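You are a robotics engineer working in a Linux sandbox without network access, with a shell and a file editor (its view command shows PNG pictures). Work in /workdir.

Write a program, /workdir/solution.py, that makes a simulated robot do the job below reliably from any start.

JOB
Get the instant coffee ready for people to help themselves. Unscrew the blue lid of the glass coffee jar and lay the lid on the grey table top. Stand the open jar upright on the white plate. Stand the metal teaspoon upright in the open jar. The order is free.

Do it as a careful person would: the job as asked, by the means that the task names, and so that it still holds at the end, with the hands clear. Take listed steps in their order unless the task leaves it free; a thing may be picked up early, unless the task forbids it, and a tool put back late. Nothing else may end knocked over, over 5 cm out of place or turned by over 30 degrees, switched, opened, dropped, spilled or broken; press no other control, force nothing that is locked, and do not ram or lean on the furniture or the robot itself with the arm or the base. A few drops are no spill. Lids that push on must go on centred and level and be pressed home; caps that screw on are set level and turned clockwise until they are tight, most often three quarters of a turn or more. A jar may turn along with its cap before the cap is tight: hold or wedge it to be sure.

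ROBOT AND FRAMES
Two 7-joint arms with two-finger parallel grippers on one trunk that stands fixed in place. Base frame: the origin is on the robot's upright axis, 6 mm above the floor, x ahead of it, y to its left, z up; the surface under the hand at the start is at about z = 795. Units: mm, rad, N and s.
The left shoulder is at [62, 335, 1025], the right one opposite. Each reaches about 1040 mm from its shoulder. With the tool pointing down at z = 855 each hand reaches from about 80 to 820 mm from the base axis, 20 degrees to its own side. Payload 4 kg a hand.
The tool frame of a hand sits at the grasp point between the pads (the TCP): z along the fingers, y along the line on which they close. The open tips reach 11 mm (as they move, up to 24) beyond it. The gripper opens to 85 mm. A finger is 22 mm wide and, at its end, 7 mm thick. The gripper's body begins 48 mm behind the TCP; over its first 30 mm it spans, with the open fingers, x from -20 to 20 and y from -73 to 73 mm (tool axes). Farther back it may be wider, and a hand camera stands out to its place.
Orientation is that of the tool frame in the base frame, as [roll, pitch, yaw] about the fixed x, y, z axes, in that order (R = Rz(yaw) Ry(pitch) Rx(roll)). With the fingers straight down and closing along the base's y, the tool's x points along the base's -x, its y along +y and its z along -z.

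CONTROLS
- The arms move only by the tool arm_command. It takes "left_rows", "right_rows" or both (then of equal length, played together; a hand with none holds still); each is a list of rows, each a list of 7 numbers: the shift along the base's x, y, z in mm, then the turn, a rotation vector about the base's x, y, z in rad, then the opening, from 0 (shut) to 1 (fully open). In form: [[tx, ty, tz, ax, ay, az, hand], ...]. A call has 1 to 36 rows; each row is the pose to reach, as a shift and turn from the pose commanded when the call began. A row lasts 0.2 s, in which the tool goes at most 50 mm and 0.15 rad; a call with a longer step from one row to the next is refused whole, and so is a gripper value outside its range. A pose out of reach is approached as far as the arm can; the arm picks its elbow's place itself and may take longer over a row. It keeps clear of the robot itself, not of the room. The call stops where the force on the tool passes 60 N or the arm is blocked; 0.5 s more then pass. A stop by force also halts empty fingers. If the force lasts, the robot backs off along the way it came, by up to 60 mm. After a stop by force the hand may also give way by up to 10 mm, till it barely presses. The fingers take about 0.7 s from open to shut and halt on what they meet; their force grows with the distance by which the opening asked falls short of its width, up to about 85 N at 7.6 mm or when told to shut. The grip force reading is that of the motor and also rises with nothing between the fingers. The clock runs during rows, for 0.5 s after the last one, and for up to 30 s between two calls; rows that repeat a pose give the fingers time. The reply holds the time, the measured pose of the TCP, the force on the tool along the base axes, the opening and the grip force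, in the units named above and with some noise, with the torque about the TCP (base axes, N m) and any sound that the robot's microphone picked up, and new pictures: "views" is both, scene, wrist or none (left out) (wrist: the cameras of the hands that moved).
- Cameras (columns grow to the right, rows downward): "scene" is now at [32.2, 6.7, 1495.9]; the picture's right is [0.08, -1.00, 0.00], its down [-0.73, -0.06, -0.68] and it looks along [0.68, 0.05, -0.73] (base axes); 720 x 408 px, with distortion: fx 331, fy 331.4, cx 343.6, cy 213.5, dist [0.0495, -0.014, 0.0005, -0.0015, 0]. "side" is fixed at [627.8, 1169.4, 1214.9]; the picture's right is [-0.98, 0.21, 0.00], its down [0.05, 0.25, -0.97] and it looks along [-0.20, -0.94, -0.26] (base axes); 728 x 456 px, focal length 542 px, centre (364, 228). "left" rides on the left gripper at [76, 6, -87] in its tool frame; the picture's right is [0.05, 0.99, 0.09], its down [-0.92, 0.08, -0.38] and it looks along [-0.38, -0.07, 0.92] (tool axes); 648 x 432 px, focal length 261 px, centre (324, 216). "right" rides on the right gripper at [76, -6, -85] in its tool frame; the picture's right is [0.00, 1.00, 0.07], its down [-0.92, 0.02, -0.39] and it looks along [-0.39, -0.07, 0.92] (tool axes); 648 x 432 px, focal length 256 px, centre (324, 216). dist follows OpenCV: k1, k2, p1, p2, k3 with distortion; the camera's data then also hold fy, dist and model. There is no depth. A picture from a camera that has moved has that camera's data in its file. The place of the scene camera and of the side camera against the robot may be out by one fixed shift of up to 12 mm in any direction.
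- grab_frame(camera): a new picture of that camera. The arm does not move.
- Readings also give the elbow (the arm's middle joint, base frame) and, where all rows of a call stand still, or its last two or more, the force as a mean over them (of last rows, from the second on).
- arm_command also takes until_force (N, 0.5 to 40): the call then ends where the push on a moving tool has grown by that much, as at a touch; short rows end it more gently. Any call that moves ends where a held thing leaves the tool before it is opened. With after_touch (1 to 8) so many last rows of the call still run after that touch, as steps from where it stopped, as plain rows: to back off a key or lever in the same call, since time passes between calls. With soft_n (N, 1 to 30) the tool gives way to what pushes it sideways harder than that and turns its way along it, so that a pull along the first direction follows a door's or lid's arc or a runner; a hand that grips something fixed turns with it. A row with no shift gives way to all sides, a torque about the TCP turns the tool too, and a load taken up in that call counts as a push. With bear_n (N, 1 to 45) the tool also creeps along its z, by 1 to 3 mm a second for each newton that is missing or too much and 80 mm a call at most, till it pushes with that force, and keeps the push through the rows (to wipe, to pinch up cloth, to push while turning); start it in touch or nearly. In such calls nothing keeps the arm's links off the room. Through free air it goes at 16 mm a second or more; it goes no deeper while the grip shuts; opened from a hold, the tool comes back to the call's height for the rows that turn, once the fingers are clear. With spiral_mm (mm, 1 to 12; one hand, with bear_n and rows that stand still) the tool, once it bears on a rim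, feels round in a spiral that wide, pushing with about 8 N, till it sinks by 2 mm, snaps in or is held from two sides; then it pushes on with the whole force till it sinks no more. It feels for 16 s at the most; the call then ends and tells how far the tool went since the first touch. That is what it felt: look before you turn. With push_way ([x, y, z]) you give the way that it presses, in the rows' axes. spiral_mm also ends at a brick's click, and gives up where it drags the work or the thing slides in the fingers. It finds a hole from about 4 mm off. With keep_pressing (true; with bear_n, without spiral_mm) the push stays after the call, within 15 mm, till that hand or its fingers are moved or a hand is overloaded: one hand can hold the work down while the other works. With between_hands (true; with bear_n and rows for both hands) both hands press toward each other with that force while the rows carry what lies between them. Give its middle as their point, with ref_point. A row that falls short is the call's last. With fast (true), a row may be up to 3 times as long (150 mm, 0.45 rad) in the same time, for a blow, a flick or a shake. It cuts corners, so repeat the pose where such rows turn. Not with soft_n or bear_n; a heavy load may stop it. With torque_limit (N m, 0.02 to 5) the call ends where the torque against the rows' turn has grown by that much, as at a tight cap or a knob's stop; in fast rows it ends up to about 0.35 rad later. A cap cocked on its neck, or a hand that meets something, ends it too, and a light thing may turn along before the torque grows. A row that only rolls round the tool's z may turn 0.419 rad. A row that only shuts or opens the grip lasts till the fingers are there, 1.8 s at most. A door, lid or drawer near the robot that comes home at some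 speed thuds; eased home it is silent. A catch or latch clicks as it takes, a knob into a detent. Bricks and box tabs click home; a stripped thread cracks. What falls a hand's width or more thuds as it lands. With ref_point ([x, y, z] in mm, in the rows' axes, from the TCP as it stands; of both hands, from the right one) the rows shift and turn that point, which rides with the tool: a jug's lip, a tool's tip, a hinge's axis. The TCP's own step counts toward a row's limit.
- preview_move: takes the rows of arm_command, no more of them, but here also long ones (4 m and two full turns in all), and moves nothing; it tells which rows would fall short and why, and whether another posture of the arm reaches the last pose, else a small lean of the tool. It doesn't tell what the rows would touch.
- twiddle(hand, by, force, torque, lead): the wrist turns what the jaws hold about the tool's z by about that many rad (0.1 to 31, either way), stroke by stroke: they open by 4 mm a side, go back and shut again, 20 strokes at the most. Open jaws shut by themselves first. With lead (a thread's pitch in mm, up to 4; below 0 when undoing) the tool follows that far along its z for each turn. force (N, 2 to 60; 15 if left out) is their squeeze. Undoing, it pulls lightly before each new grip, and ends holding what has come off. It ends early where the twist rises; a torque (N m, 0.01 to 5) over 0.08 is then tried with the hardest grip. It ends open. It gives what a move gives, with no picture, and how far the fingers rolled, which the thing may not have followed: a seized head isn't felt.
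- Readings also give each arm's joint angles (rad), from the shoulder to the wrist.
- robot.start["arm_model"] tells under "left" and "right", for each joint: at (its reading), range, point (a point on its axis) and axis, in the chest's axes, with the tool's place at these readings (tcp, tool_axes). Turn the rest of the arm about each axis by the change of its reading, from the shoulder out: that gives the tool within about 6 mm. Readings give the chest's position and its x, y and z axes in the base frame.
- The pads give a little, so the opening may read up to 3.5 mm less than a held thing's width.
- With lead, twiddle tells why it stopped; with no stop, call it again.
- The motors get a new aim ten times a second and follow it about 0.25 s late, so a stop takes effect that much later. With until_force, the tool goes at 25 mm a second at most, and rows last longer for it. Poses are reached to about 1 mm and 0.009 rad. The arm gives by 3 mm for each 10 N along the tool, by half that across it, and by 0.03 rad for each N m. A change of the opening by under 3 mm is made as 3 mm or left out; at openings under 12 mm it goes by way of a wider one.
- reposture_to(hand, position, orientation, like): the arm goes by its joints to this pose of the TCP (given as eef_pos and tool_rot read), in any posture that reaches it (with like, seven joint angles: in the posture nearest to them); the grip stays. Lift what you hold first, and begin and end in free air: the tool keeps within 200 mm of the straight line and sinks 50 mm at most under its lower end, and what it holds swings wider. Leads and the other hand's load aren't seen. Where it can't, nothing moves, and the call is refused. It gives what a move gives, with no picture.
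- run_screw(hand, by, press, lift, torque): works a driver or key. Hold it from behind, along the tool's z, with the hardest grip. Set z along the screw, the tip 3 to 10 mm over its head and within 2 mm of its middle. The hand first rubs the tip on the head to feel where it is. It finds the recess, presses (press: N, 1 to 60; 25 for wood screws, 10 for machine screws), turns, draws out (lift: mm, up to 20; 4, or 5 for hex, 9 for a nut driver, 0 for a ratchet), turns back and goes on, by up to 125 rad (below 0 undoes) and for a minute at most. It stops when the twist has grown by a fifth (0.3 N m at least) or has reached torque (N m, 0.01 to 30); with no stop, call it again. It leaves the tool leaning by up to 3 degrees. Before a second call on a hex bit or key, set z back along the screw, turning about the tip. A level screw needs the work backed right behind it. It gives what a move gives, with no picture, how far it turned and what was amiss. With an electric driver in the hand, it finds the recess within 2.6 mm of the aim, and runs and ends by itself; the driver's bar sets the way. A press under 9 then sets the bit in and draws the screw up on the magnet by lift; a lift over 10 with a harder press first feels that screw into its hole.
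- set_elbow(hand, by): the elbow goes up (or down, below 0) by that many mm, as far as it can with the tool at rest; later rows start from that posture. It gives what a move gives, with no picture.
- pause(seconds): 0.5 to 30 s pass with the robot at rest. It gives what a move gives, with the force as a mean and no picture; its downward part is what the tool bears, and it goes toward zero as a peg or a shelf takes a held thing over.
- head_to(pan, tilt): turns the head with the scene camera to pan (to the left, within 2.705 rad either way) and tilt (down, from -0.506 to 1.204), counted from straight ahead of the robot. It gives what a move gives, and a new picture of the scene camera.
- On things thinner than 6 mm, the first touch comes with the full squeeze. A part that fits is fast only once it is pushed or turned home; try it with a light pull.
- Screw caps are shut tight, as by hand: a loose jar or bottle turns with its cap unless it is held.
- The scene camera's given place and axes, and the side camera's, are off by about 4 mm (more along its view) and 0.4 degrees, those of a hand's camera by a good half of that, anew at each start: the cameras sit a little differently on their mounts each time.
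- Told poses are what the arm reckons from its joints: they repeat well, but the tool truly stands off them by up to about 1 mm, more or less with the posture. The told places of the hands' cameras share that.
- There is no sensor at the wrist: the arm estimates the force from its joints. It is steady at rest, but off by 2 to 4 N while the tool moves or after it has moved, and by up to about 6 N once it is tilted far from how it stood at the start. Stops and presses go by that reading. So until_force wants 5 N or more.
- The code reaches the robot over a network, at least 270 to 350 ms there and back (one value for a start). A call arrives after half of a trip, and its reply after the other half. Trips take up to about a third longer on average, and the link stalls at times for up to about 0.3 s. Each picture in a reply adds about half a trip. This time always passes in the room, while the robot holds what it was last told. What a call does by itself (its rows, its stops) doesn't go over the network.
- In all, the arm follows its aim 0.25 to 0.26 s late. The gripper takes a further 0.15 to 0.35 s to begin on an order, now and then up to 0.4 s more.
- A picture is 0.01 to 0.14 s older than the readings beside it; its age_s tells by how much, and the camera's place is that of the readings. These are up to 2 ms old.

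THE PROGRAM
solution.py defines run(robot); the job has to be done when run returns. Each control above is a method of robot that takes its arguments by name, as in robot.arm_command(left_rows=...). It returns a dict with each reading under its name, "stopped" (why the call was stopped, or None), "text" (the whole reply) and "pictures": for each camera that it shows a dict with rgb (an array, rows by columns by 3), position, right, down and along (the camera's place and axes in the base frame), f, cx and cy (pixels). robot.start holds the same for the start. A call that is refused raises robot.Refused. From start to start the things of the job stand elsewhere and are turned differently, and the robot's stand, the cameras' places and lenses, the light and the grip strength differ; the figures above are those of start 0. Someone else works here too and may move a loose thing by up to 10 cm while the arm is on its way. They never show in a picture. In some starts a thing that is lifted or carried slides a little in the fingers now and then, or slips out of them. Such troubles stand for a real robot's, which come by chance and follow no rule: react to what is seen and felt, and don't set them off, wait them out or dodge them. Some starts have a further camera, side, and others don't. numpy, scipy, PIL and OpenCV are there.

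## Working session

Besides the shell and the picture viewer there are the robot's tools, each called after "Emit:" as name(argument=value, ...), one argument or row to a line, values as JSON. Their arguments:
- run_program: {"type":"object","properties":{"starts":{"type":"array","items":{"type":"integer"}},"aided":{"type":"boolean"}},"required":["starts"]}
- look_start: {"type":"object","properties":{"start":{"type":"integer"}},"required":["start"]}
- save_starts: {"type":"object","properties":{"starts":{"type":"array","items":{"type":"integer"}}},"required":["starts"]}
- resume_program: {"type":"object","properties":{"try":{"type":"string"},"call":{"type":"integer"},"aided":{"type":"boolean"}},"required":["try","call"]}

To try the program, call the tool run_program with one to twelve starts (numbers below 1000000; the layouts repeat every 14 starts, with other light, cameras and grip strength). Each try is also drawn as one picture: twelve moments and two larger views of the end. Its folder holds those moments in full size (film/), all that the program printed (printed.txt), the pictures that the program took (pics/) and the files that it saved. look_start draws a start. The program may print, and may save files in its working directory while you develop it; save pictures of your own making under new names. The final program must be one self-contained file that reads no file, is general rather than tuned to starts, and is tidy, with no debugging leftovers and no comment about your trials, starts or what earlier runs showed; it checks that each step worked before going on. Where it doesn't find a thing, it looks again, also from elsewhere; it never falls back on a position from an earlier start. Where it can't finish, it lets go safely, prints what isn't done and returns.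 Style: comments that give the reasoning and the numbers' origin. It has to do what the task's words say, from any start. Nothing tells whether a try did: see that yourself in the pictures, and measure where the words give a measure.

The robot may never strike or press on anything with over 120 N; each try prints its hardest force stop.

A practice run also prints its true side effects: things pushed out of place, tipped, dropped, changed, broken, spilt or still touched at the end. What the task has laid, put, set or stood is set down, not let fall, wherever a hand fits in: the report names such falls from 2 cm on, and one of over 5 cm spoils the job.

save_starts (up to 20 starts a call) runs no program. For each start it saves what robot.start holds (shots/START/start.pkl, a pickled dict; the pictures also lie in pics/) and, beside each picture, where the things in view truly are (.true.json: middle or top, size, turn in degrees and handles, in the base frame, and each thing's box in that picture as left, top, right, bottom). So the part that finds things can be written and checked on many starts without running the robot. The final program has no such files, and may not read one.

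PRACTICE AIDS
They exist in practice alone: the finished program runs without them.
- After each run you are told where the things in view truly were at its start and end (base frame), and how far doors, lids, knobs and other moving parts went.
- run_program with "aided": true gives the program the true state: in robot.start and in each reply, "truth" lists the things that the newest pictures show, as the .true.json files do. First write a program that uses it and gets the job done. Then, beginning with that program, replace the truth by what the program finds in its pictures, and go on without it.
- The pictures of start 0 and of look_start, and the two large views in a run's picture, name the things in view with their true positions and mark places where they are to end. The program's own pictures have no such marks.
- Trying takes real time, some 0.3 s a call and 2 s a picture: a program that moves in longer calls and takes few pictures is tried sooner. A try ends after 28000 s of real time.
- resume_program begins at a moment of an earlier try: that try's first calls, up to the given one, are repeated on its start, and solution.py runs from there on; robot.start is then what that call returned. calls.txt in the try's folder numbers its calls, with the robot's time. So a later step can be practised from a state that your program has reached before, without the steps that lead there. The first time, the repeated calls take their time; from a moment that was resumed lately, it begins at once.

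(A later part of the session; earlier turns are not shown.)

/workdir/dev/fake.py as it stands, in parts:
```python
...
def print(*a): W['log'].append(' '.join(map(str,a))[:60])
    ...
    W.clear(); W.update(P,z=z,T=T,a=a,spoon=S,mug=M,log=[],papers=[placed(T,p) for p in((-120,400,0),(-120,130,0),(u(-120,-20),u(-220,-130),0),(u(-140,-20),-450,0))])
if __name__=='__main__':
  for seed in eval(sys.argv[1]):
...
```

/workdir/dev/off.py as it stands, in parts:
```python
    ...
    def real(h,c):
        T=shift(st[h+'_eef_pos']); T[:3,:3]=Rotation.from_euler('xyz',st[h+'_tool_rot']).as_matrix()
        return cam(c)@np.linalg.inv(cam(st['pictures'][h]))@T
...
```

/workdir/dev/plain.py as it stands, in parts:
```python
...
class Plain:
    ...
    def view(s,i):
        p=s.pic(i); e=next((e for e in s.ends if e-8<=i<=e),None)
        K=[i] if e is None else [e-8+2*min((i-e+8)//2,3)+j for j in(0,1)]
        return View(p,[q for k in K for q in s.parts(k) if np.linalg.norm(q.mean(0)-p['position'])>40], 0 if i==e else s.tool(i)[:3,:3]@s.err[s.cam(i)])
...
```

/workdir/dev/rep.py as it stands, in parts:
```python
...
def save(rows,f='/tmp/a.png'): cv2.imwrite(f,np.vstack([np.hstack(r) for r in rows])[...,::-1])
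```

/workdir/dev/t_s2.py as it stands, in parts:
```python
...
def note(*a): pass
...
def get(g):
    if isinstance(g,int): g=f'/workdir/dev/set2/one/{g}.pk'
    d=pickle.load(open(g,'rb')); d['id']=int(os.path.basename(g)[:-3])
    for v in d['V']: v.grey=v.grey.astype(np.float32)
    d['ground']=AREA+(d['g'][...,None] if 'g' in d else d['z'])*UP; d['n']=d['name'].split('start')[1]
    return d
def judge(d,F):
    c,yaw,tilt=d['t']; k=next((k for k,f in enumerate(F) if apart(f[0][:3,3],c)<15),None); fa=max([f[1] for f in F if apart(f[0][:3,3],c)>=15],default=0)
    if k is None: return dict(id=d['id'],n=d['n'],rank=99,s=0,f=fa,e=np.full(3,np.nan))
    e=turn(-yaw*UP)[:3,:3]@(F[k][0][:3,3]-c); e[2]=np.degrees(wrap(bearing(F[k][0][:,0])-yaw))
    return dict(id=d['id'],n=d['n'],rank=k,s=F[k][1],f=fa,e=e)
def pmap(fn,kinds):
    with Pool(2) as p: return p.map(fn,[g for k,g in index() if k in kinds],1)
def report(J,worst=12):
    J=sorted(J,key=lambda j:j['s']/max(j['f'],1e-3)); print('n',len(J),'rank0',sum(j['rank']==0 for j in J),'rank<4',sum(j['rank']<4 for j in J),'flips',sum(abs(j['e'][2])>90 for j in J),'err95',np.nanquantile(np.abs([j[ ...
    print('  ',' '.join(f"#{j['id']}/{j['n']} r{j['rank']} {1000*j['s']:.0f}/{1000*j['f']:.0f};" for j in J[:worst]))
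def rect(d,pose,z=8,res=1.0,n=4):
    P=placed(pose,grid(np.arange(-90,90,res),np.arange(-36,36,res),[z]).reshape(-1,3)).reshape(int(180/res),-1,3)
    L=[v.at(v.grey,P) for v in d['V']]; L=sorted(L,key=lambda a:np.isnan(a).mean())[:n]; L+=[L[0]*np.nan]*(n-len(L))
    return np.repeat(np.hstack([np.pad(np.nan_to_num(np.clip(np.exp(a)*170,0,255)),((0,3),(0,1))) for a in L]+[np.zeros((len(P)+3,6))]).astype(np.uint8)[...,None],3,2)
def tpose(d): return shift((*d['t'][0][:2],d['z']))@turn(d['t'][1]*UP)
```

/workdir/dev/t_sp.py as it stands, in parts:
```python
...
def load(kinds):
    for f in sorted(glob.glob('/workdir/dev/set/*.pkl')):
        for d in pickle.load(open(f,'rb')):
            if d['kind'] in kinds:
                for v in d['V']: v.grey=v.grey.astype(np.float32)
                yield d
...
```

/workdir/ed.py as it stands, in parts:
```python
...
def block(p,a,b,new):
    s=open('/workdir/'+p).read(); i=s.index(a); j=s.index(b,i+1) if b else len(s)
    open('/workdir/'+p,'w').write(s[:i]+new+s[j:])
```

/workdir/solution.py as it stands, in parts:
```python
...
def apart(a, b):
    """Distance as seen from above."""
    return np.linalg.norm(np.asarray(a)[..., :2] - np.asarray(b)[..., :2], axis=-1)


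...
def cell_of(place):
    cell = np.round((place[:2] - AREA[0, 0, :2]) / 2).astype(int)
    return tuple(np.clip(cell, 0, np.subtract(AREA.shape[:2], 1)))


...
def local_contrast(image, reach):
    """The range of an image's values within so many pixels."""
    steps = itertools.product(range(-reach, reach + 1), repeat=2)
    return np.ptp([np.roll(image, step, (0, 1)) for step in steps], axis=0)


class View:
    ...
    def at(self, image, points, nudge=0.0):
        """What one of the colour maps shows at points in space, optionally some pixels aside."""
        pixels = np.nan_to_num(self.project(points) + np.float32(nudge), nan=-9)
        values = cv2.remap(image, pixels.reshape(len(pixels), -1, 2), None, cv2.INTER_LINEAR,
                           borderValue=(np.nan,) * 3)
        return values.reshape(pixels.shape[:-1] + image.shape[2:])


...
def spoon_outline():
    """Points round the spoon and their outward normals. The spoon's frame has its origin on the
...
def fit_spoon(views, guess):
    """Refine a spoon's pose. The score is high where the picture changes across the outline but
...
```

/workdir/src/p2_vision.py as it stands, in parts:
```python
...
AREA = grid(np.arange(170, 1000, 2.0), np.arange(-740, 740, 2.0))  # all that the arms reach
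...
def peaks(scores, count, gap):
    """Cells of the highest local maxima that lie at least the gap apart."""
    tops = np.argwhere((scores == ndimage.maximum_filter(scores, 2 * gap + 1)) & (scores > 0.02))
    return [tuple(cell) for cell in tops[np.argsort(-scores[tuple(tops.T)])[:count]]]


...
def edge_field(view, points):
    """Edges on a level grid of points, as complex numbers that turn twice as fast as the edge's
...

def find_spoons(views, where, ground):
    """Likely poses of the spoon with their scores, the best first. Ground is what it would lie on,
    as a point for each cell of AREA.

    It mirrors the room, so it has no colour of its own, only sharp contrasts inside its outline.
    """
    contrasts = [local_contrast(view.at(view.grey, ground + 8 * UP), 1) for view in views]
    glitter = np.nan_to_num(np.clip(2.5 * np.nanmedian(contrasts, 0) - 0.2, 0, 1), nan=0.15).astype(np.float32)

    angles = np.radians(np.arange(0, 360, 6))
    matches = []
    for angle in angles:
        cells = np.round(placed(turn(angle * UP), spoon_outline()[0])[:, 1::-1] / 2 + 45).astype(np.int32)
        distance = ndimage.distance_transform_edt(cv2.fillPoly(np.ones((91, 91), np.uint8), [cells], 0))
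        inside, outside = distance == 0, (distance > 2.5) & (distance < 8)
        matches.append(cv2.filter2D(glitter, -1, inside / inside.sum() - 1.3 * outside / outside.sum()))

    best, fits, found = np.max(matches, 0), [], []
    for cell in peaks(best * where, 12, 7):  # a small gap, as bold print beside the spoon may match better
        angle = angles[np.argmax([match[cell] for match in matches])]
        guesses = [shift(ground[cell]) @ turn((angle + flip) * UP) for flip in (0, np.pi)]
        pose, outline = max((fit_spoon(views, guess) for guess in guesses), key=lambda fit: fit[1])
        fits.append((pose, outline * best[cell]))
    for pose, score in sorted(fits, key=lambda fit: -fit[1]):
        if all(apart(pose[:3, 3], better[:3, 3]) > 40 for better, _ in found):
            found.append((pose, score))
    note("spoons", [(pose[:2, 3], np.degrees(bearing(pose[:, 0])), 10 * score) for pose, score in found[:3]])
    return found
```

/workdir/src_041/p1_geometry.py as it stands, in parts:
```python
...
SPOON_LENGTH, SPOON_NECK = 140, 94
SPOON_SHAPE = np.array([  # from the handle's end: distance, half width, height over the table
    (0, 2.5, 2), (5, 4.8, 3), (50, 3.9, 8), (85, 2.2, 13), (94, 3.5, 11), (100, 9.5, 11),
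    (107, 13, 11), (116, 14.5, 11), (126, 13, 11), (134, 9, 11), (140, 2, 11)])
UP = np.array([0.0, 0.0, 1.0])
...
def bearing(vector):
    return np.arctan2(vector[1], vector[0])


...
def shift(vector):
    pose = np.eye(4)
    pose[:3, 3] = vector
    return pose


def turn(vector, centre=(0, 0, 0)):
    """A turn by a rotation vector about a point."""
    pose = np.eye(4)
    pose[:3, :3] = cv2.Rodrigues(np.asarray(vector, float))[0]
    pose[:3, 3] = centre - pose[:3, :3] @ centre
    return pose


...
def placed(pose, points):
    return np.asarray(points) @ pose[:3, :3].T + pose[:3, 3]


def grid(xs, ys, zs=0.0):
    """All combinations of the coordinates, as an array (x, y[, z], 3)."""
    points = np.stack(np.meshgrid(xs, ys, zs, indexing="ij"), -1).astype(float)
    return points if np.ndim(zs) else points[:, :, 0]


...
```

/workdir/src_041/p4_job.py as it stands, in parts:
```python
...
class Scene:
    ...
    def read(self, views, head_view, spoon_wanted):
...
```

View /tmp/a.png

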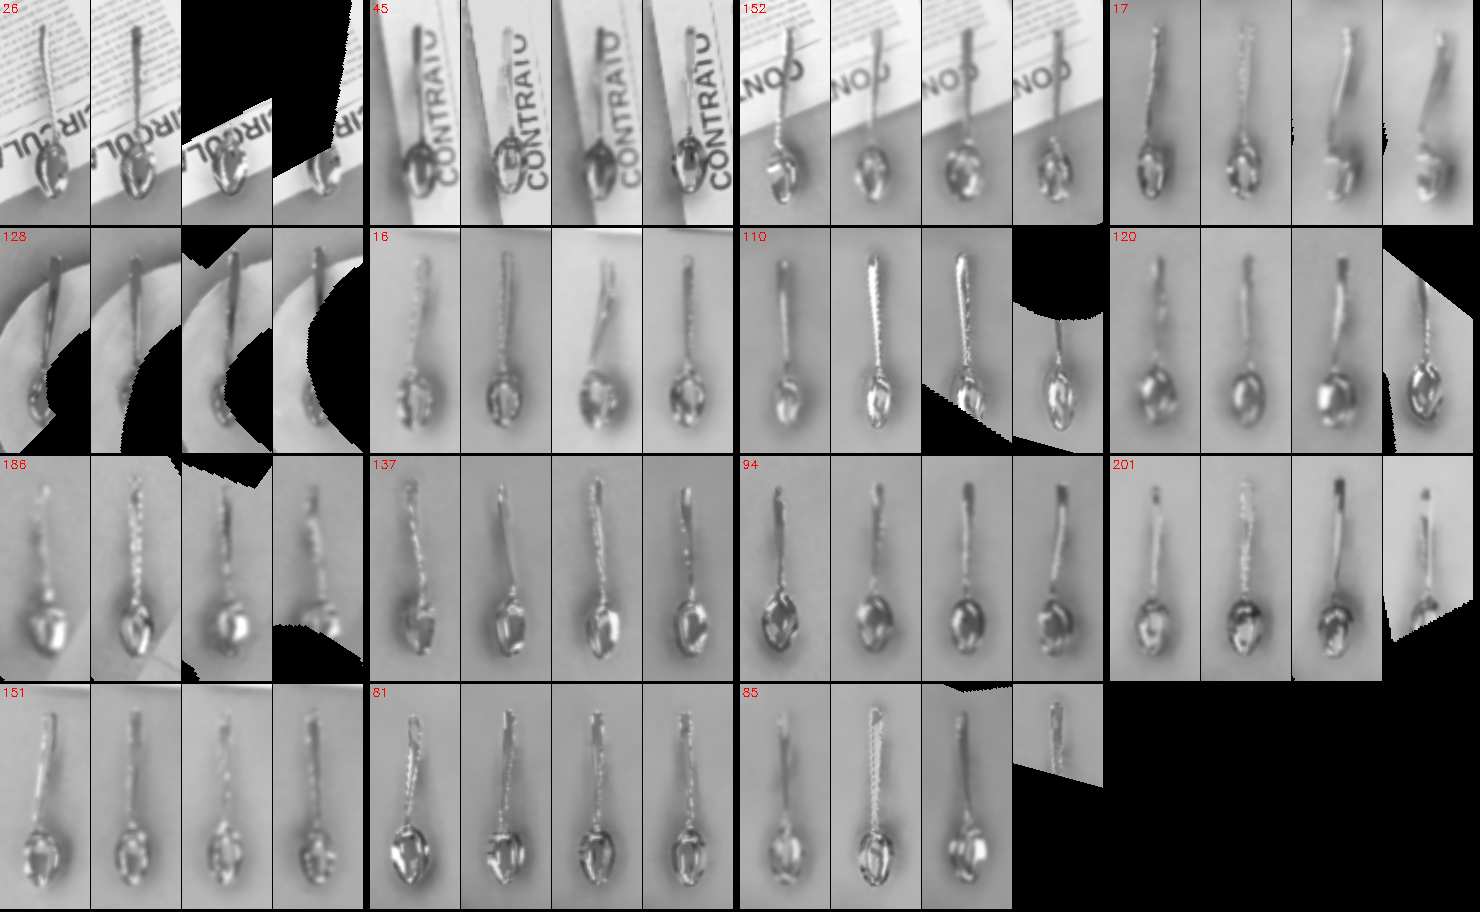

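```bash
cd /workdir && grep -n "SPOON" src/p1_geometry.py; sed -n '/^SPOON_SHAPE/,+4p' src/p1_geometry.py; cat > /tmp/z.py <<'E'
exec(open('/workdir/dev/t_s2.py').read())
ANG=np.radians(np.arange(0,360,5))
def patterns(angle):
    P=placed(turn(-angle*UP),grid(np.arange(-100,101,2.),np.arange(-100,101,2.)).reshape(-1,3)).reshape(101,101,3); x,y=P[...,0],P[...,1]
    u,v=(x-48)/22,y/14.5; r=np.hypot(u,v); n=u/22+1j*v/14.5
    ring=np.exp(-((r-0.9)/0.25)**2); bowl=ring*np.exp(2j*(np.angle(n)+angle)); bowl=(bowl-ring*bowl.sum()/ring.sum())/ring.sum()
    on=(x>-70)&(x<22); band=on*np.exp(-(y/4.5)**4); side=on*np.exp(-((np.abs(y)-13)/4)**4); beyond=((x<-76)|(x>76))*np.exp(-(y/4.5)**4)
    h=-np.exp(2j*angle)*(band/band.sum()-0.7*side/side.sum()-0.5*beyond/beyond.sum())
    return bowl.astype(np.complex64),h.astype(np.complex64)
PAT=[patterns(a) for a in ANG]
def corr(f,p): return cv2.filter2D(f.real.copy(),-1,p.real.copy(),borderType=0)+cv2.filter2D(f.imag.copy(),-1,p.imag.copy(),borderType=0)
def cands(d):
    F=np.array([edge_field(v,d['ground']+9*UP) for v in d['V']]); f=np.nan_to_num(np.nanmean(F,0)).astype(np.complex64)
    M=np.array([np.maximum(corr(f,b),0)*np.maximum(corr(f,h),0) for b,h in PAT]); best=np.sqrt(M.max(0))
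    return [(shift(d['ground'][c])@turn(ANG[np.argmax(M[:,c[0],c[1]])]*UP),best[c]**2) for c in peaks(best*d['where'],8,15)]
def f(g): d=get(g); return judge(d,cands(d))
if __name__=='__main__':
  for k in 'SCF': report(pmap(f,k),20 if k!='F' else 0)
E
time python /tmp/z.py 2>&1 | grep -v -i warn
```

```text
35:SPOON_LENGTH, SPOON_NECK = 140, 94
36:SPOON_SHAPE = np.array([  # from the handle's end: distance, half width, height over the table
SPOON_SHAPE = np.array([  # from the handle's end: distance, half width, height over the table
    (0, 2.5, 2), (5, 4.8, 3), (50, 3.9, 8), (85, 2.2, 13), (94, 3.5, 11), (100, 9.5, 11),
    (107, 13, 11), (116, 14.5, 11), (126, 13, 11), (134, 9, 11), (140, 2, 11)])

UP = np.array([0.0, 0.0, 1.0])
n 105 rank0 36 rank<4 70 flips 0 err95 [6.9 6.9 7.4] maxfalse 162
   #17/49 r99 0/127; #24/44 r99 0/141; #63/73 r99 0/151; #69/67 r99 0/127; #81/55 r99 0/128; #82/55 r99 0/123; #85/47 r99 0/129; #105/55 r99 0/127; #107/51 r99 0/127; #120/54 r99 0/129; #128/37 r99 0/138; #137/38 r99 0/112; #149/25 r99 0/125; #152/21 r99 0/127; #157/43 r99 0/148; #178/42 r99 0/123; #186/39 r99 0/124; #203/20 r99 0/116; #126/29 r7 75/140; #199/30 r4 76/127;
n 75 rank0 61 rank<4 71 flips 0 err95 [7.7 8.5 8. ] maxfalse 225
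   #35/44 r99 0/141; #48/33 r99 0/155; #173/37 r99 0/182; #189/39 r99 0/170; #102/38 r2 117/180; #106/55 r3 86/131; #181/41 r1 150/225; #198/31 r2 77/113; #160/43 r1 141/174; #177/36 r1 139/161; #145/35 r1 162/178; #131/37 r1 105/113; #90/47 r1 106/109; #144/35 r1 190/192; #97/40 r0 147/144; #127/29 r0 130/126; #96/40 r0 185/173; #202/28 r0 129/120; #41/44 r0 125/114; #115/41 r0 145/128;
n 27 rank0 0 rank<4 0 flips 0 err95 [nan nan nan] maxfalse 178
   
real	4m25.519s
user	8m24.002s
sys	0m12.864s
```

```bash
cd /workdir && cmp solution.py dev/final_041.py && echo same; cat > dev/t_s3.py <<'E'
exec(open('/workdir/dev/t_s2.py').read())
ANG=np.radians(np.arange(0,360,6)); T=[]
for angle in ANG:
    cells = np.round(placed(turn(angle * UP), spoon_outline()[0])[:, 1::-1] / 2 + 45).astype(np.int32)
    distance = ndimage.distance_transform_edt(cv2.fillPoly(np.ones((91, 91), np.uint8), [cells], 0))
    inside, outside = distance == 0, (distance > 2.5) & (distance < 8)
    T.append(inside / inside.sum() - 1.3 * outside / outside.sum())
def f(g):
    d=get(g); ground=d['ground']
    contrasts = [local_contrast(view.at(view.grey, ground + 8 * UP), 1) for view in d['V']]
    glitter = np.nan_to_num(np.clip(2.5 * np.nanmedian(contrasts, 0) - 0.2, 0, 1), nan=0.15).astype(np.float32)
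    M=np.array([cv2.filter2D(glitter,-1,t) for t in T]); best=M.max(0); C=[]
    P=peaks(best*d['where'],10,20); P+=[p for p in peaks(best*d['where'],10,7) if p not in P]
    for c in P:
        a=ANG[np.argmax(M[:,c[0],c[1]])]
        pose,o=max((fit_spoon(d['V'],shift(ground[c])@turn((a+fl)*UP)) for fl in (0,np.pi)),key=lambda x:x[1]); C.append((pose,o,best[c]))
    c=cell_of(d['t'][0]); tp=tpose(d); tp[2,3]=ground[c][2]; pose,o=fit_spoon(d['V'],tp)
    k=int(round(d['t'][1]/np.radians(6)))
    return d['id'],d['kind'],C,(pose,o,M[np.arange(k-1,k+2)%60,c[0]-2:c[0]+3,c[1]-2:c[1]+3].max())
if __name__=='__main__': pickle.dump(pmap(f,'SCF'),open('/workdir/dev/cands.pkl','wb'))
E
time python dev/t_s3.py 2>&1 | grep -v -i warn | tail -5
cat > /tmp/y.py <<'E'
exec(open('/workdir/dev/t_s2.py').read())
ims=[]; A=[a for a in pickle.load(open('/workdir/dev/cands.pkl','rb')) if a[1]=='S']
for n,(k,_,C,t) in enumerate(A[::5][:16]):
    d=get(k); p,o,b=sorted([c for c in C if apart(c[0][:3,3],t[0][:3,3])>90],key=lambda c:-c[1]*c[2])[n%2]; im=rect(d,p,res=.8); cv2.putText(im,f'{k} o{o:.2f} g{b:.2f} | true o{t[1]:.2f} g{t[2]:.2f}',(2,12),0,.4,(255,0,0)); ims.append(im)
save([ims[i:i+4] for i in range(0,16,4)])
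E
python /tmp/y.py 2>&1 | grep -v -i warn
```

```text
same
real	7m13.949s
user	14m9.364s
sys	0m8.190s
```

View /tmp/a.png

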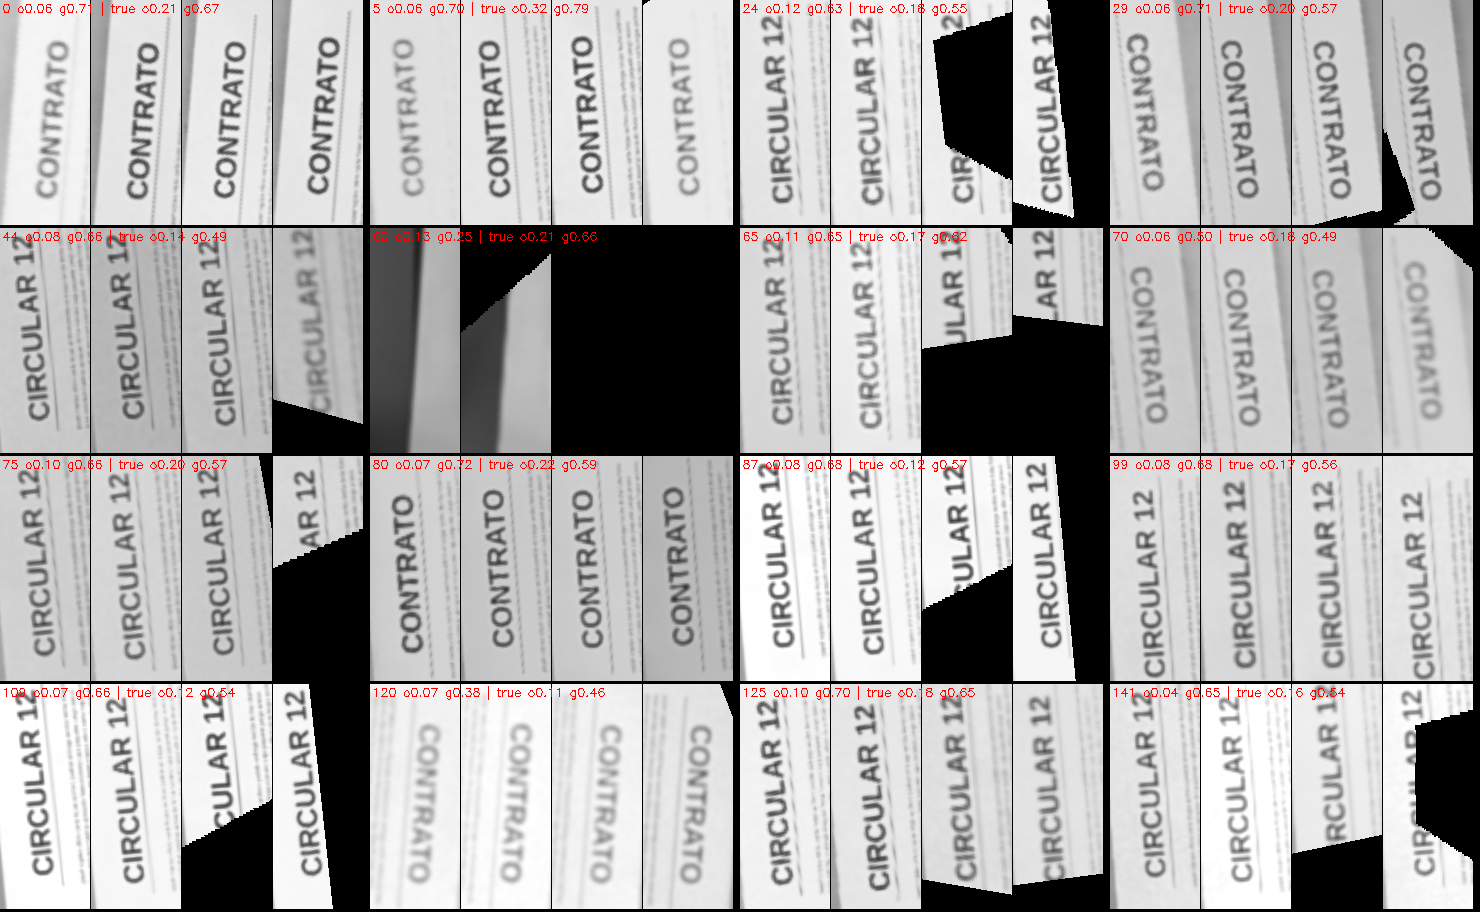

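```bash
cd /workdir && cat > dev/t_s4.py <<'E'
exec(open('/workdir/dev/t_s2.py').read())
A={a[0]:a for a in pickle.load(open('/workdir/dev/cands.pkl','rb'))}
G=grid(np.arange(-100,101,1.5),np.arange(-33,34,1.5)).reshape(-1,3); x,y=G[:,0],G[:,1]
half=np.interp(x+70,SPOON_SHAPE[:,0],SPOON_SHAPE[:,1],left=-1,right=-1); ins=np.abs(y)<=half+.5
dist=cKDTree(G[ins]).query(G)[0]; out=(dist>5)&(dist<16); H=x<24
def feats(pose,gl,fl):
    P=(placed(pose,G)[:,:2]-AREA[0,0,:2])/2; s=lambda im: ndimage.map_coordinates(im,P.T,order=1)
    g=s(gl); a=bearing(pose[:,0]); f=(s(fl.real)+1j*s(fl.imag))*np.exp(-2j*a); c=-f.real
    u,v=(x-48)/22,y/14.5; r=np.hypot(u,v); n=np.exp(2j*np.angle(u/22+1j*v/14.5)); ring=(r>.65)&(r<1.1); cb=(f*np.conj(n)).real
    band=(np.abs(y)<5)&(x>-68)&H
    return dict(gh=g[ins&H].mean(),gb=g[ins&~H].mean(),gf=min(g[ins&(y>7)].mean(),g[ins&(y<-7)].mean()),go=g[out].mean(),ch=c[band].mean(),ci=c[ins&H].mean(),cs=c[(np.abs(y)>9)&(np.abs(y)<17)&(x>-68)&H].mean(),
      cb=cb[ring].mean(),cbm=c[ins&~H].mean(),cy=c[(np.abs(y)<5)&(np.abs(x)>76)].mean(),gy=g[(np.abs(y)<7)&(np.abs(x)>76)].mean())
def f(g):
    d=get(g); ground=d['ground']; _,k,C,t=A[d['id']]
    contrasts = [local_contrast(view.at(view.grey, ground + 8 * UP), 1) for view in d['V']]
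    gl = np.nan_to_num(np.clip(2.5 * np.nanmedian(contrasts, 0) - 0.2, 0, 1), nan=0.15).astype(np.float32)
    fl=np.nan_to_num(np.nanmean([edge_field(v,ground+8*UP) for v in d['V']],0))
    R=[dict(feats(p,gl,fl),o=o,m=b,id=d['id'],k=k,true=0,n=d['n']) for p,o,b in C if apart(p[:3,3],d['t'][0])>15]
    if k!='F': R.append(dict(feats(t[0],gl,fl),o=t[1],m=t[2],id=d['id'],k=k,true=1,n=d['n']))
    return R
if __name__=='__main__': pickle.dump(sum(pmap(f,'SCF'),[]),open('/workdir/dev/feats.pkl','wb'))
E
time python dev/t_s4.py 2>&1 | grep -v -i warn | tail -5
cat > /tmp/y.py <<'E'
import pickle,numpy as np
np.set_printoptions(precision=2,suppress=True,linewidth=200)
R=pickle.load(open('/workdir/dev/feats.pkl','rb')); X={k:np.array([r[k] for r in R]) for k in R[0]}
for kinds in ('S','CF'):
    K=np.isin(X['k'],list(kinds)); T=K&(X['true']==1); F=K&(X['true']==0)&(X['o']*X['m']>.02)
    print(kinds,T.sum(),F.sum())
    for k in 'o m gh gb gf go ch ci cs cb cbm cy gy'.split(): print(' ',k,np.quantile(X[k][T],[0,.05,.5,.95,1]),np.quantile(X[k][F],[0,.05,.5,.95,1]))
def ev(e):
    s=eval(e,dict(X,np=np,P=lambda a:np.maximum(a,0),mn=np.minimum)); o=f'{e:40s}'
    for kinds in ('S','CF'):
        K=np.isin(X['k'],list(kinds)); T=K&(X['true']==1); F=K&(X['true']==0)
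        rat=np.array([s[i]/max(s[F&(X['id']==X['id'][i])].max(initial=0),1e-6) for i in np.flatnonzero(T)])
        o+=f' | {(rat>1).sum()} {np.sort(rat)[:6]} under maxF {(s[T]<s[F].max()).sum()}'
    print(o)
if __name__=='__main__':
  for e in ['o*m','o*m*P(ch)','o*m*P(ci)','o*m*P(ci)*gf','m*P(ci)','m*P(ci)*gf','o*P(ci)*gf','o*P(ci)*P(gb-go)','P(ci-cs)*P(gb-go)','P(ci-cy)*P(gb-go)','o*m*P(ci-cy)','o*m*P(ci-cy)*gb','o*P(ci-cy)*gb','o*m*P(ci)*P(gb-go)','P(ci)*P(gb-go)**2']: ev(e)
E
python /tmp/y.py
```

```text
S 105 606
  o [0.09 0.12 0.17 0.27 0.32] [0.04 0.05 0.08 0.12 0.17]
  m [0.31 0.41 0.57 0.71 0.79] [0.18 0.26 0.41 0.7  0.75]
  gh [0.06 0.28 0.47 0.81 0.95] [0.   0.02 0.42 0.76 0.9 ]
  gb [0.39 0.57 0.75 0.85 0.92] [0.01 0.12 0.49 0.81 0.92]
  gf [0.09 0.47 0.7  0.89 0.91] [0.   0.   0.09 0.79 0.93]
  go [0.   0.   0.01 0.14 0.31] [0.01 0.02 0.08 0.25 0.31]
  ch [0.34 0.38 0.51 0.69 0.72] [-0.16 -0.05  0.35  0.82  0.91]
  ci [0.34 0.4  0.52 0.69 0.72] [-0.14 -0.03  0.38  0.84  0.94]
  cs [-0.2   0.03  0.33  0.45  0.56] [-0.35 -0.04  0.08  0.39  0.53]
  cb [0.12 0.22 0.33 0.47 0.56] [-0.21 -0.09  0.19  0.36  0.52]
  cbm [0.08 0.11 0.18 0.27 0.35] [-0.32 -0.01  0.2   0.62  0.73]
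  cy [-0.36 -0.28 -0.08  0.09  0.25] [-0.28 -0.14  0.07  0.57  0.85]
  gy [0.   0.   0.   0.1  0.25] [0.   0.   0.06 0.38 0.66]
CF 75 304
  o [0.09 0.12 0.18 0.23 0.25] [0.04 0.05 0.08 0.11 0.13]
  m [0.29 0.43 0.7  0.84 0.86] [0.23 0.27 0.4  0.59 0.66]
  gh [0.32 0.46 0.8  0.96 0.99] [0.   0.04 0.44 0.83 0.99]
  gb [0.6  0.7  0.86 0.96 0.97] [0.   0.08 0.45 0.92 0.97]
  gf [0.44 0.5  0.84 0.97 0.98] [0.   0.   0.17 0.9  0.98]
  go [0.01 0.03 0.06 0.3  0.39] [0.02 0.03 0.1  0.29 0.39]
  ch [0.17 0.37 0.57 0.74 0.79] [-0.26 -0.09  0.38  0.91  0.95]
  ci [0.21 0.35 0.56 0.75 0.78] [-0.28 -0.08  0.39  0.91  0.96]
  cs [-0.12 -0.06  0.28  0.47  0.52] [-0.35 -0.06  0.02  0.33  0.62]
  cb [0.09 0.17 0.3  0.49 0.54] [-0.21 -0.17  0.05  0.36  0.49]
  cbm [0.07 0.09 0.2  0.33 0.37] [-0.46 -0.1   0.14  0.59  0.7 ]
  cy [-0.4  -0.31 -0.05  0.17  0.29] [-0.45 -0.12  0.2   0.51  0.85]
  gy [0.   0.   0.04 0.23 0.31] [0.   0.03 0.22 0.47 0.56]
o*m                                      | 98 [0.56 0.6  0.79 0.9  0.98 0.98] under maxF 33 | 74 [0.89 1.34 1.39 1.42 1.57 1.78] under maxF 8
o*m*P(ch)                                | 99 [0.47 0.73 0.85 0.86 0.87 0.92] under maxF 62 | 70 [0.42 0.57 0.82 0.85 0.98 1.16] under maxF 12
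o*m*P(ci)                                | 99 [0.42 0.67 0.81 0.89 0.93 0.93] under maxF 61 | 70 [0.52 0.54 0.81 0.89 0.98 1.08] under maxF 13
o*m*P(ci)*gf                             | 103 [0.31 0.81 1.33 1.56 2.28 2.52] under maxF 48 | 74 [0.96 1.01 2.27 2.53 2.6  4.67] under maxF 15
m*P(ci)                                  | 80 [0.49 0.59 0.63 0.68 0.73 0.75] under maxF 90 | 60 [0.32 0.37 0.61 0.62 0.64 0.68] under maxF 55
m*P(ci)*gf                               | 103 [0.3  0.94 1.3  1.37 1.47 1.53] under maxF 88 | 73 [0.55 0.79 1.27 1.4  1.88 1.88] under maxF 40
o*P(ci)*gf                               | 103 [0.36 0.83 1.15 2.01 2.06 2.31] under maxF 45 | 74 [0.72 1.58 2.27 2.31 2.45 2.47] under maxF 33
o*P(ci)*P(gb-go)                         | 102 [0.85 0.92 1.   1.44 1.5  1.52] under maxF 39 | 72 [0.72 0.82 0.89 1.33 2.07 2.32] under maxF 26
P(ci-cs)*P(gb-go)                        | 33 [0.   0.   0.   0.03 0.04 0.05] under maxF 101 | 45 [0.   0.   0.   0.   0.05 0.05] under maxF 72
P(ci-cy)*P(gb-go)                        | 102 [0.71 0.87 0.96 1.13 1.24 1.29] under maxF 15 | 72 [0.62 0.71 0.79 1.06 1.31 1.51] under maxF 14
o*m*P(ci-cy)                             | 103 [0.9  0.93 1.04 1.05 1.14 1.27] under maxF 20 | 73 [0.37 0.68 1.16 1.35 1.51 1.69] under maxF 10
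o*m*P(ci-cy)*gb                          | 102 [0.48 0.91 0.92 1.   1.03 1.2 ] under maxF 21 | 75 [1.12 1.25 1.61 2.3  3.45 3.9 ] under maxF 4
o*P(ci-cy)*gb                            | 104 [0.71 1.06 1.22 1.24 1.45 1.46] under maxF 11 | 74 [0.95 1.07 1.7  2.72 3.   3.36] under maxF 3
o*m*P(ci)*P(gb-go)                       | 103 [0.62 0.68 1.09 1.31 1.47 1.5 ] under maxF 38 | 73 [0.66 0.75 1.   1.38 2.34 3.34] under maxF 12
P(ci)*P(gb-go)**2                        | 103 [0.68 0.72 1.03 1.08 1.16 1.17] under maxF 87 | 71 [0.52 0.62 0.83 0.98 1.25 1.69] under maxF 42
real	0m27.168s
user	0m52.060s
sys	0m1.390s
```

```bash
cd /workdir && cat > /tmp/y2.py <<'E'
import io,contextlib
with contextlib.redirect_stdout(io.StringIO()): exec(open('/tmp/y.py').read().split("if __name__")[0])
for e in ['o*P(ci-cy)*P(gb-go)','o*P(ci-cy)*P(gb-.5*go)','o*P(ci-cy)*gf','o*P(ci-cy)*(gf+gb)','o*P(ci-cy)*P(gf+gb-go)','o*P(ci-.5*cy)*P(gf+gb-go)','o*P(ci)*P(gf+gb-go)','o*P(ci-P(cy))*P(gf+gb-go)','P(ci-.7*cy)*P(gf+gb-go)','P(ci-.7*cy)*P(gf+gb-2*go)','o*P(ci-.7*cy)*P(gb-.5*go)*P(cb)','o*P(ci-.7*cy)*P(gb-.5*go)*P(cb-.4*cbm)','o*P(ci-cbm)*P(gb-.5*go)','o*P(ci-.5*cy-.5*cbm)*P(gb-.5*go)','P(ci-.5*cy-.5*cbm)*P(gb-.5*go)','o*P(ci-.7*cy)*P(gb-.5*go)**2']: ev(e)
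s=X['o']*np.maximum(X['ci']-.7*X['cy'],0)*(X['gf']+X['gb']-X['go'])/2
for m,sg in ((X['true']==1,1),(X['true']==0,-1)):
    for i in np.flatnonzero(m)[np.argsort(sg*s[m])[:9]]: print(X['k'][i],X['id'][i],X['n'][i],'%.3f'%s[i],*[f'{k}{X[k][i]:.2f}' for k in 'o m gh gb gf go ci cy cb cbm'.split()])
    print()
E
python /tmp/y2.py
```

```text
o*P(ci-cy)*P(gb-go)                      | 104 [0.85 1.5  1.52 1.76 1.84 2.07] under maxF 4 | 74 [0.77 1.04 1.41 1.78 3.51 3.76] under maxF 4
o*P(ci-cy)*P(gb-.5*go)                   | 104 [0.76 1.24 1.36 1.44 1.62 1.8 ] under maxF 6 | 74 [0.87 1.06 1.57 2.3  3.23 3.56] under maxF 4
o*P(ci-cy)*gf                            | 104 [0.36 1.95 2.77 2.94 3.57 3.61] under maxF 10 | 75 [1.05 2.59 2.82 3.14 3.43 3.55] under maxF 4
o*P(ci-cy)*(gf+gb)                       | 103 [0.82 0.97 1.72 1.93 2.06 2.19] under maxF 5 | 75 [1.06 1.73 2.28 3.41 3.5  3.61] under maxF 3
o*P(ci-cy)*P(gf+gb-go)                   | 105 [1.02 1.15 1.97 2.51 2.65 2.76] under maxF 5 | 75 [1.05 1.71 2.21 3.59 4.12 4.26] under maxF 4
o*P(ci-.5*cy)*P(gf+gb-go)                | 105 [1.02 1.24 1.54 2.32 2.39 2.43] under maxF 14 | 75 [1.01 1.93 1.98 2.29 3.13 3.75] under maxF 7
o*P(ci)*P(gf+gb-go)                      | 104 [0.84 1.02 1.3  1.36 1.56 2.  ] under maxF 38 | 74 [0.72 1.43 1.46 1.78 2.2  2.74] under maxF 29
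o*P(ci-P(cy))*P(gf+gb-go)                | 105 [1.02 1.17 1.36 2.   2.51 2.73] under maxF 8 | 75 [1.62 1.73 1.74 4.   4.07 4.2 ] under maxF 4
P(ci-.7*cy)*P(gf+gb-go)                  | 104 [0.98 1.12 1.24 1.36 1.47 1.68] under maxF 36 | 74 [0.81 1.24 1.33 1.46 1.46 1.53] under maxF 14
P(ci-.7*cy)*P(gf+gb-2*go)                | 105 [1.06 1.16 1.27 1.73 1.77 1.77] under maxF 23 | 74 [0.8  1.39 1.41 1.41 1.65 1.66] under maxF 14
o*P(ci-.7*cy)*P(gb-.5*go)*P(cb)          | 104 [0.36 1.26 1.4  1.51 1.6  1.69] under maxF 15 | 75 [1.15 2.24 2.41 3.12 4.18 4.94] under maxF 8
o*P(ci-.7*cy)*P(gb-.5*go)*P(cb-.4*cbm)   | 103 [0.2  1.   1.33 1.35 1.42 1.43] under maxF 23 | 74 [0.78 1.79 1.81 3.09 4.18 5.23] under maxF 16
o*P(ci-cbm)*P(gb-.5*go)                  | 100 [0.44 0.75 0.86 0.92 0.97 1.01] under maxF 76 | 71 [0.02 0.15 0.99 0.99 1.4  1.52] under maxF 36
o*P(ci-.5*cy-.5*cbm)*P(gb-.5*go)         | 104 [0.85 1.16 1.44 1.55 1.64 1.67] under maxF 23 | 74 [0.56 1.09 1.26 1.9  2.63 2.75] under maxF 8
P(ci-.5*cy-.5*cbm)*P(gb-.5*go)           | 101 [0.71 0.84 0.96 0.97 1.04 1.05] under maxF 97 | 72 [0.39 0.62 0.94 1.04 1.07 1.16] under maxF 51
o*P(ci-.7*cy)*P(gb-.5*go)**2             | 102 [0.46 0.92 0.98 1.41 1.56 1.98] under maxF 10 | 75 [1.19 2.   2.74 2.8  3.87 4.58] under maxF 4
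C 131 37 0.017 o0.11 m0.52 gh0.40 gb0.75 gf0.65 go0.25 ci0.28 cy0.02 cb0.40 cbm0.27
C 35 44 0.018 o0.09 m0.29 gh0.41 gb0.86 gf0.83 go0.31 ci0.21 cy-0.10 cb0.21 cbm0.18
S 186 39 0.019 o0.12 m0.41 gh0.24 gb0.58 gf0.40 go0.01 ci0.35 cy0.03 cb0.23 cbm0.12
S 128 37 0.019 o0.09 m0.42 gh0.66 gb0.39 gf0.28 go0.06 ci0.65 cy-0.13 cb0.12 cbm0.17
C 189 39 0.021 o0.11 m0.44 gh0.76 gb0.82 gf0.68 go0.26 ci0.51 cy0.29 cb0.32 cbm0.19
S 110 47 0.022 o0.10 m0.55 gh0.57 gb0.52 gf0.09 go0.01 ci0.53 cy-0.36 cb0.31 cbm0.25
S 17 49 0.025 o0.10 m0.31 gh0.06 gb0.52 gf0.48 go0.02 ci0.34 cy-0.23 cb0.28 cbm0.20
S 120 54 0.027 o0.11 m0.46 gh0.31 gb0.59 gf0.47 go0.01 ci0.41 cy-0.08 cb0.28 cbm0.08
C 48 33 0.030 o0.16 m0.31 gh0.60 gb0.83 gf0.84 go0.39 ci0.34 cy0.07 cb0.26 cbm0.15

S 1 82 0.036 o0.11 m0.55 gh0.41 gb0.76 gf0.73 go0.08 ci0.71 cy0.36 cb0.33 cbm0.07
C 9 82 0.036 o0.10 m0.59 gh0.42 gb0.80 gf0.83 go0.09 ci0.67 cy0.31 cb0.35 cbm0.00
F 56 82 0.035 o0.13 m0.41 gh0.52 gb0.92 gf0.97 go0.17 ci0.61 cy0.44 cb0.32 cbm0.24
S 158 43 0.032 o0.09 m0.42 gh0.10 gb0.73 gf0.75 go0.06 ci0.48 cy-0.01 cb0.24 cbm-0.05
S 26 44 0.030 o0.08 m0.36 gh0.25 gb0.70 gf0.75 go0.14 ci0.54 cy-0.02 cb0.04 cbm-0.16
S 62 74 0.028 o0.12 m0.65 gh0.57 gb0.87 gf0.64 go0.28 ci0.46 cy0.12 cb0.35 cbm0.07
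S 2 82 0.028 o0.08 m0.49 gh0.34 gb0.77 gf0.75 go0.09 ci0.63 cy0.23 cb0.19 cbm-0.21
S 77 59 0.026 o0.14 m0.32 gh0.35 gb0.62 gf0.69 go0.20 ci0.49 cy0.21 cb0.24 cbm0.05
C 98 40 0.025 o0.10 m0.33 gh0.57 gb0.34 gf0.38 go0.14 ci0.84 cy0.01 cb-0.08 cbm0.51
```

```bash
cd /workdir && sed -n '/^def placed/,/^$/p;/^def grid/,/^$/p' src/p1_geometry.py; cat > /tmp/e.py <<'E'
from ed import *
block('src/p2_vision.py','def find_spoons',None,'''def spoon_match(glitter, edges, angle):
    """For each cell of AREA: how much it looks as if the spoon lay there, turned by that angle.

    It mirrors the room, so it has no colour of its own. Its bowl glitters out to both flanks, and
    the edges at its handle run lengthwise, unlike those of letters, and end with it, unlike a sheet's.
    """
    def excess(image, part, other_part, share):
        kernel = part / part.sum() - share * other_part / other_part.sum()
        return np.maximum(0, cv2.filter2D(image.astype(np.float32), -1, kernel))

    x, y, _ = np.moveaxis(placed(turn(-angle * UP), grid(*[np.arange(-100, 101, 2.0)] * 2)), -1, 0)
    aside = np.abs(y) - np.interp(x + SPOON_LENGTH / 2, SPOON_SHAPE[:, 0], SPOON_SHAPE[:, 1])
    past, past_neck = np.abs(x) - SPOON_LENGTH / 2, x + SPOON_LENGTH / 2 > SPOON_NECK
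    distance = np.maximum(aside, past)
    on, beside, beyond = distance < 0.5, (distance > 5) & (distance < 16), (aside < 3) & (past > 6) & (past < 30)
    flanks = [excess(glitter, on * past_neck * np.maximum(0, 4 + side * y), beside, 0.5) for side in (1, -1)]
    return np.minimum(*flanks) * excess(-(edges * np.exp(-2j * angle)).real, on & ~past_neck, beyond, 1)


def find_spoons(views, where, ground):
    """Likely poses of the spoon with their scores, the best first. Ground is what it would lie on,
    as a point for each cell of AREA."""
    level = ground + 8 * UP
    contrast = np.nanmedian([local_contrast(view.at(view.grey, level), 1) for view in views], 0)
    glitter = np.nan_to_num(np.clip(2.5 * contrast - 0.2, 0, 1), nan=0.3)
    edges = np.nan_to_num(np.nanmean([edge_field(view, level) for view in views], 0))
    angles = np.radians(np.arange(0, 360, 6))
    matches = [spoon_match(glitter, edges, angle) for angle in angles]

    best, fits, found = np.max(matches, 0), [], []
    for cell in peaks(best * where, 16, 6):
        angle = angles[np.argmax([match[cell] for match in matches])]
        pose, outline = fit_spoon(views, shift(ground[cell]) @ turn(angle * UP))
        fits.append((pose, outline * best[cell]))
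    for pose, score in sorted(fits, key=lambda fit: -fit[1]):
        if all(apart(pose[:3, 3], better[:3, 3]) > 40 for better, _ in found):
            found.append((pose, score))
    note("spoons", [(pose[:2, 3], np.degrees(bearing(pose[:, 0])), 10 * score) for pose, score in found[:3]])
    return found
''')
E
PYTHONPATH=. python /tmp/e.py; head -12 dev/off.py; cat > /tmp/z.py <<'E'
exec(open('/workdir/dev/t_s2.py').read())
def f(g): d=get(g); return judge(d,find_spoons(d['V'],d['where'],d['ground']))
for k in 'SCF':
    J=pmap(f,k); report(J,14 if k!='F' else 0); print('  true',np.sort([round(1000*j['s']) for j in J])[:16],'false',[(j['id'],round(1000*j['f'])) for j in sorted(J,key=lambda j:-j['f'])[:8]])
    if k!='F': print('  off',[(j['id'],j['e']) for j in J if (np.abs(j['e'])>(6,3.5,4)).any()])
E
time python /tmp/z.py 2>&1 | grep -v -i warn
```

```text
def placed(pose, points):
    return np.asarray(points) @ pose[:3, :3].T + pose[:3, 3]

def grid(xs, ys, zs=0.0):
    """All combinations of the coordinates, as an array (x, y[, z], 3)."""
    points = np.stack(np.meshgrid(xs, ys, zs, indexing="ij"), -1).astype(float)
    return points if np.ndim(zs) else points[:, :, 0]

import pickle,glob,time,sys,os
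for f in sorted(glob.glob('/workdir/src/p[0-9]*.py')): exec(compile(open(f).read(),f,'exec'))
np.set_printoptions(precision=1,suppress=True,linewidth=200)
def survey_data(s,use=(0,1,2)):
    st=pickle.load(open(f'/workdir/shots/{s}/start.pkl','rb')); arms={h:Arm(st,h) for h in SIDE}
    sh=[pickle.load(open(f,'rb')) for f in sorted(glob.glob(f'/workdir/runs/011_start{s}/shot*.pkl'))]
    th={t['name']:t for r in sh for t in r['truth']}
    P=[(400,340,1200,12),(520,140,1200,16),(640,340,1180,25)]; V=[]; err={}
    def tool(h,i): x,y,z,t=P[i]; t=np.radians(t); return make_pose((x,SIDE[h]*y,z),(np.sin(t),0,-np.cos(t)),np.array([1.,0,0]))
    def cam(c): return make_pose(c['position'],c['along'],np.array(c['right']))
    def real(h,c):
        T=shift(st[h+'_eef_pos']); T[:3,:3]=Rotation.from_euler('xyz',st[h+'_tool_rot']).as_matrix()
n 105 rank0 103 rank<4 105 flips 0 err95 [3.4 3.  1.8] maxfalse 41
   #17/49 r1 30/37; #128/37 r1 25/28; #186/39 r0 21/20; #16/49 r0 46/41; #110/47 r0 42/30; #69/67 r0 43/29; #126/29 r0 49/30; #121/53 r0 40/24; #137/38 r0 42/25; #32/44 r0 46/27; #94/40 r0 45/26; #120/54 r0 32/19; #85/47 r0 49/28; #149/25 r0 49/26;
  true [21 25 30 32 35 39 40 42 42 43 44 45 46 46 47 47] false [(16, 41), (17, 37), (29, 37), (28, 37), (62, 35), (31, 34), (25, 34), (58, 33)]
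  off [(73, array([-2. , -4.6,  0.1])), (94, array([-2.4, -3.2, -4.1])), (128, array([ 3.4, -2.6, -6. ])), (176, array([ 2.6, -3.8,  0.9]))]
n 75 rank0 74 rank<4 75 flips 0 err95 [4.4 2.6 3.5] maxfalse 39
   #35/44 r1 21/23; #131/37 r0 34/24; #189/39 r0 26/15; #168/41 r0 68/31; #12/82 r0 94/39; #41/44 r0 86/31; #155/21 r0 55/19; #14/82 r0 50/15; #40/44 r0 69/20; #47/33 r0 115/33; #172/37 r0 80/23; #173/37 r0 73/20; #97/40 r0 82/22; #169/41 r0 94/25;
  true [21 26 34 50 51 55 56 57 58 59 60 62 62 66 67 68] false [(12, 39), (47, 33), (10, 32), (9, 32), (168, 31), (41, 31), (98, 25), (108, 25)]
  off [(35, array([-2.3, -1.5, 10.4])), (113, array([-13.1,  -0.2,   2.9])), (131, array([-3.5,  2.5, -6. ])), (159, array([-6. ,  0.7,  1.9])), (165, array([-0.4, -3.6,  3.9]))]
n 27 rank0 0 rank<4 0 flips 0 err95 [nan nan nan] maxfalse 46
   
  true [0 0 0 0 0 0 0 0 0 0 0 0 0 0 0 0] false [(56, 46), (112, 32), (57, 25), (134, 21), (136, 21), (54, 20), (174, 19), (133, 18)]
real	7m12.436s
user	13m52.482s
sys	0m12.415s
```

```bash
cd /workdir && cat > /tmp/y.py <<'E'
exec(open('/workdir/dev/t_s2.py').read())
def one(a):
    k,true=a; d=get(k); F=find_spoons(d['V'],d['where'],d['ground']); p,s=next(f for f in F if (apart(f[0][:3,3],d['t'][0])<15)==true)
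    im=rect(d,p,res=.8,n=4 if d['kind']=='S' else 1); cv2.putText(im,f'{k} {1000*s:.0f}',(2,12),0,.4,(255,0,0))
    for q in spoon_outline()[0][::2]: im[int((q[0]+90)/.8),int((q[1]+36)/.8)]=(255,0,0)
    return im
with Pool(2) as p: ims=p.map(one,[(k,False) for k in (16,29,62,31,25,58,110,126,56,12,47,10,168,41,112,98,57)]+[(k,True) for k in (35,113,131,159,165)])
rows=[np.hstack(r) for r in (ims[:4],ims[4:8],ims[8:])]; w=max(r.shape[1] for r in rows); save([[np.pad(r,((0,0),(0,w-r.shape[1]),(0,0)))] for r in rows])
E
python /tmp/y.py 2>&1 | grep -v -i warn
```

```text
(no output)
```

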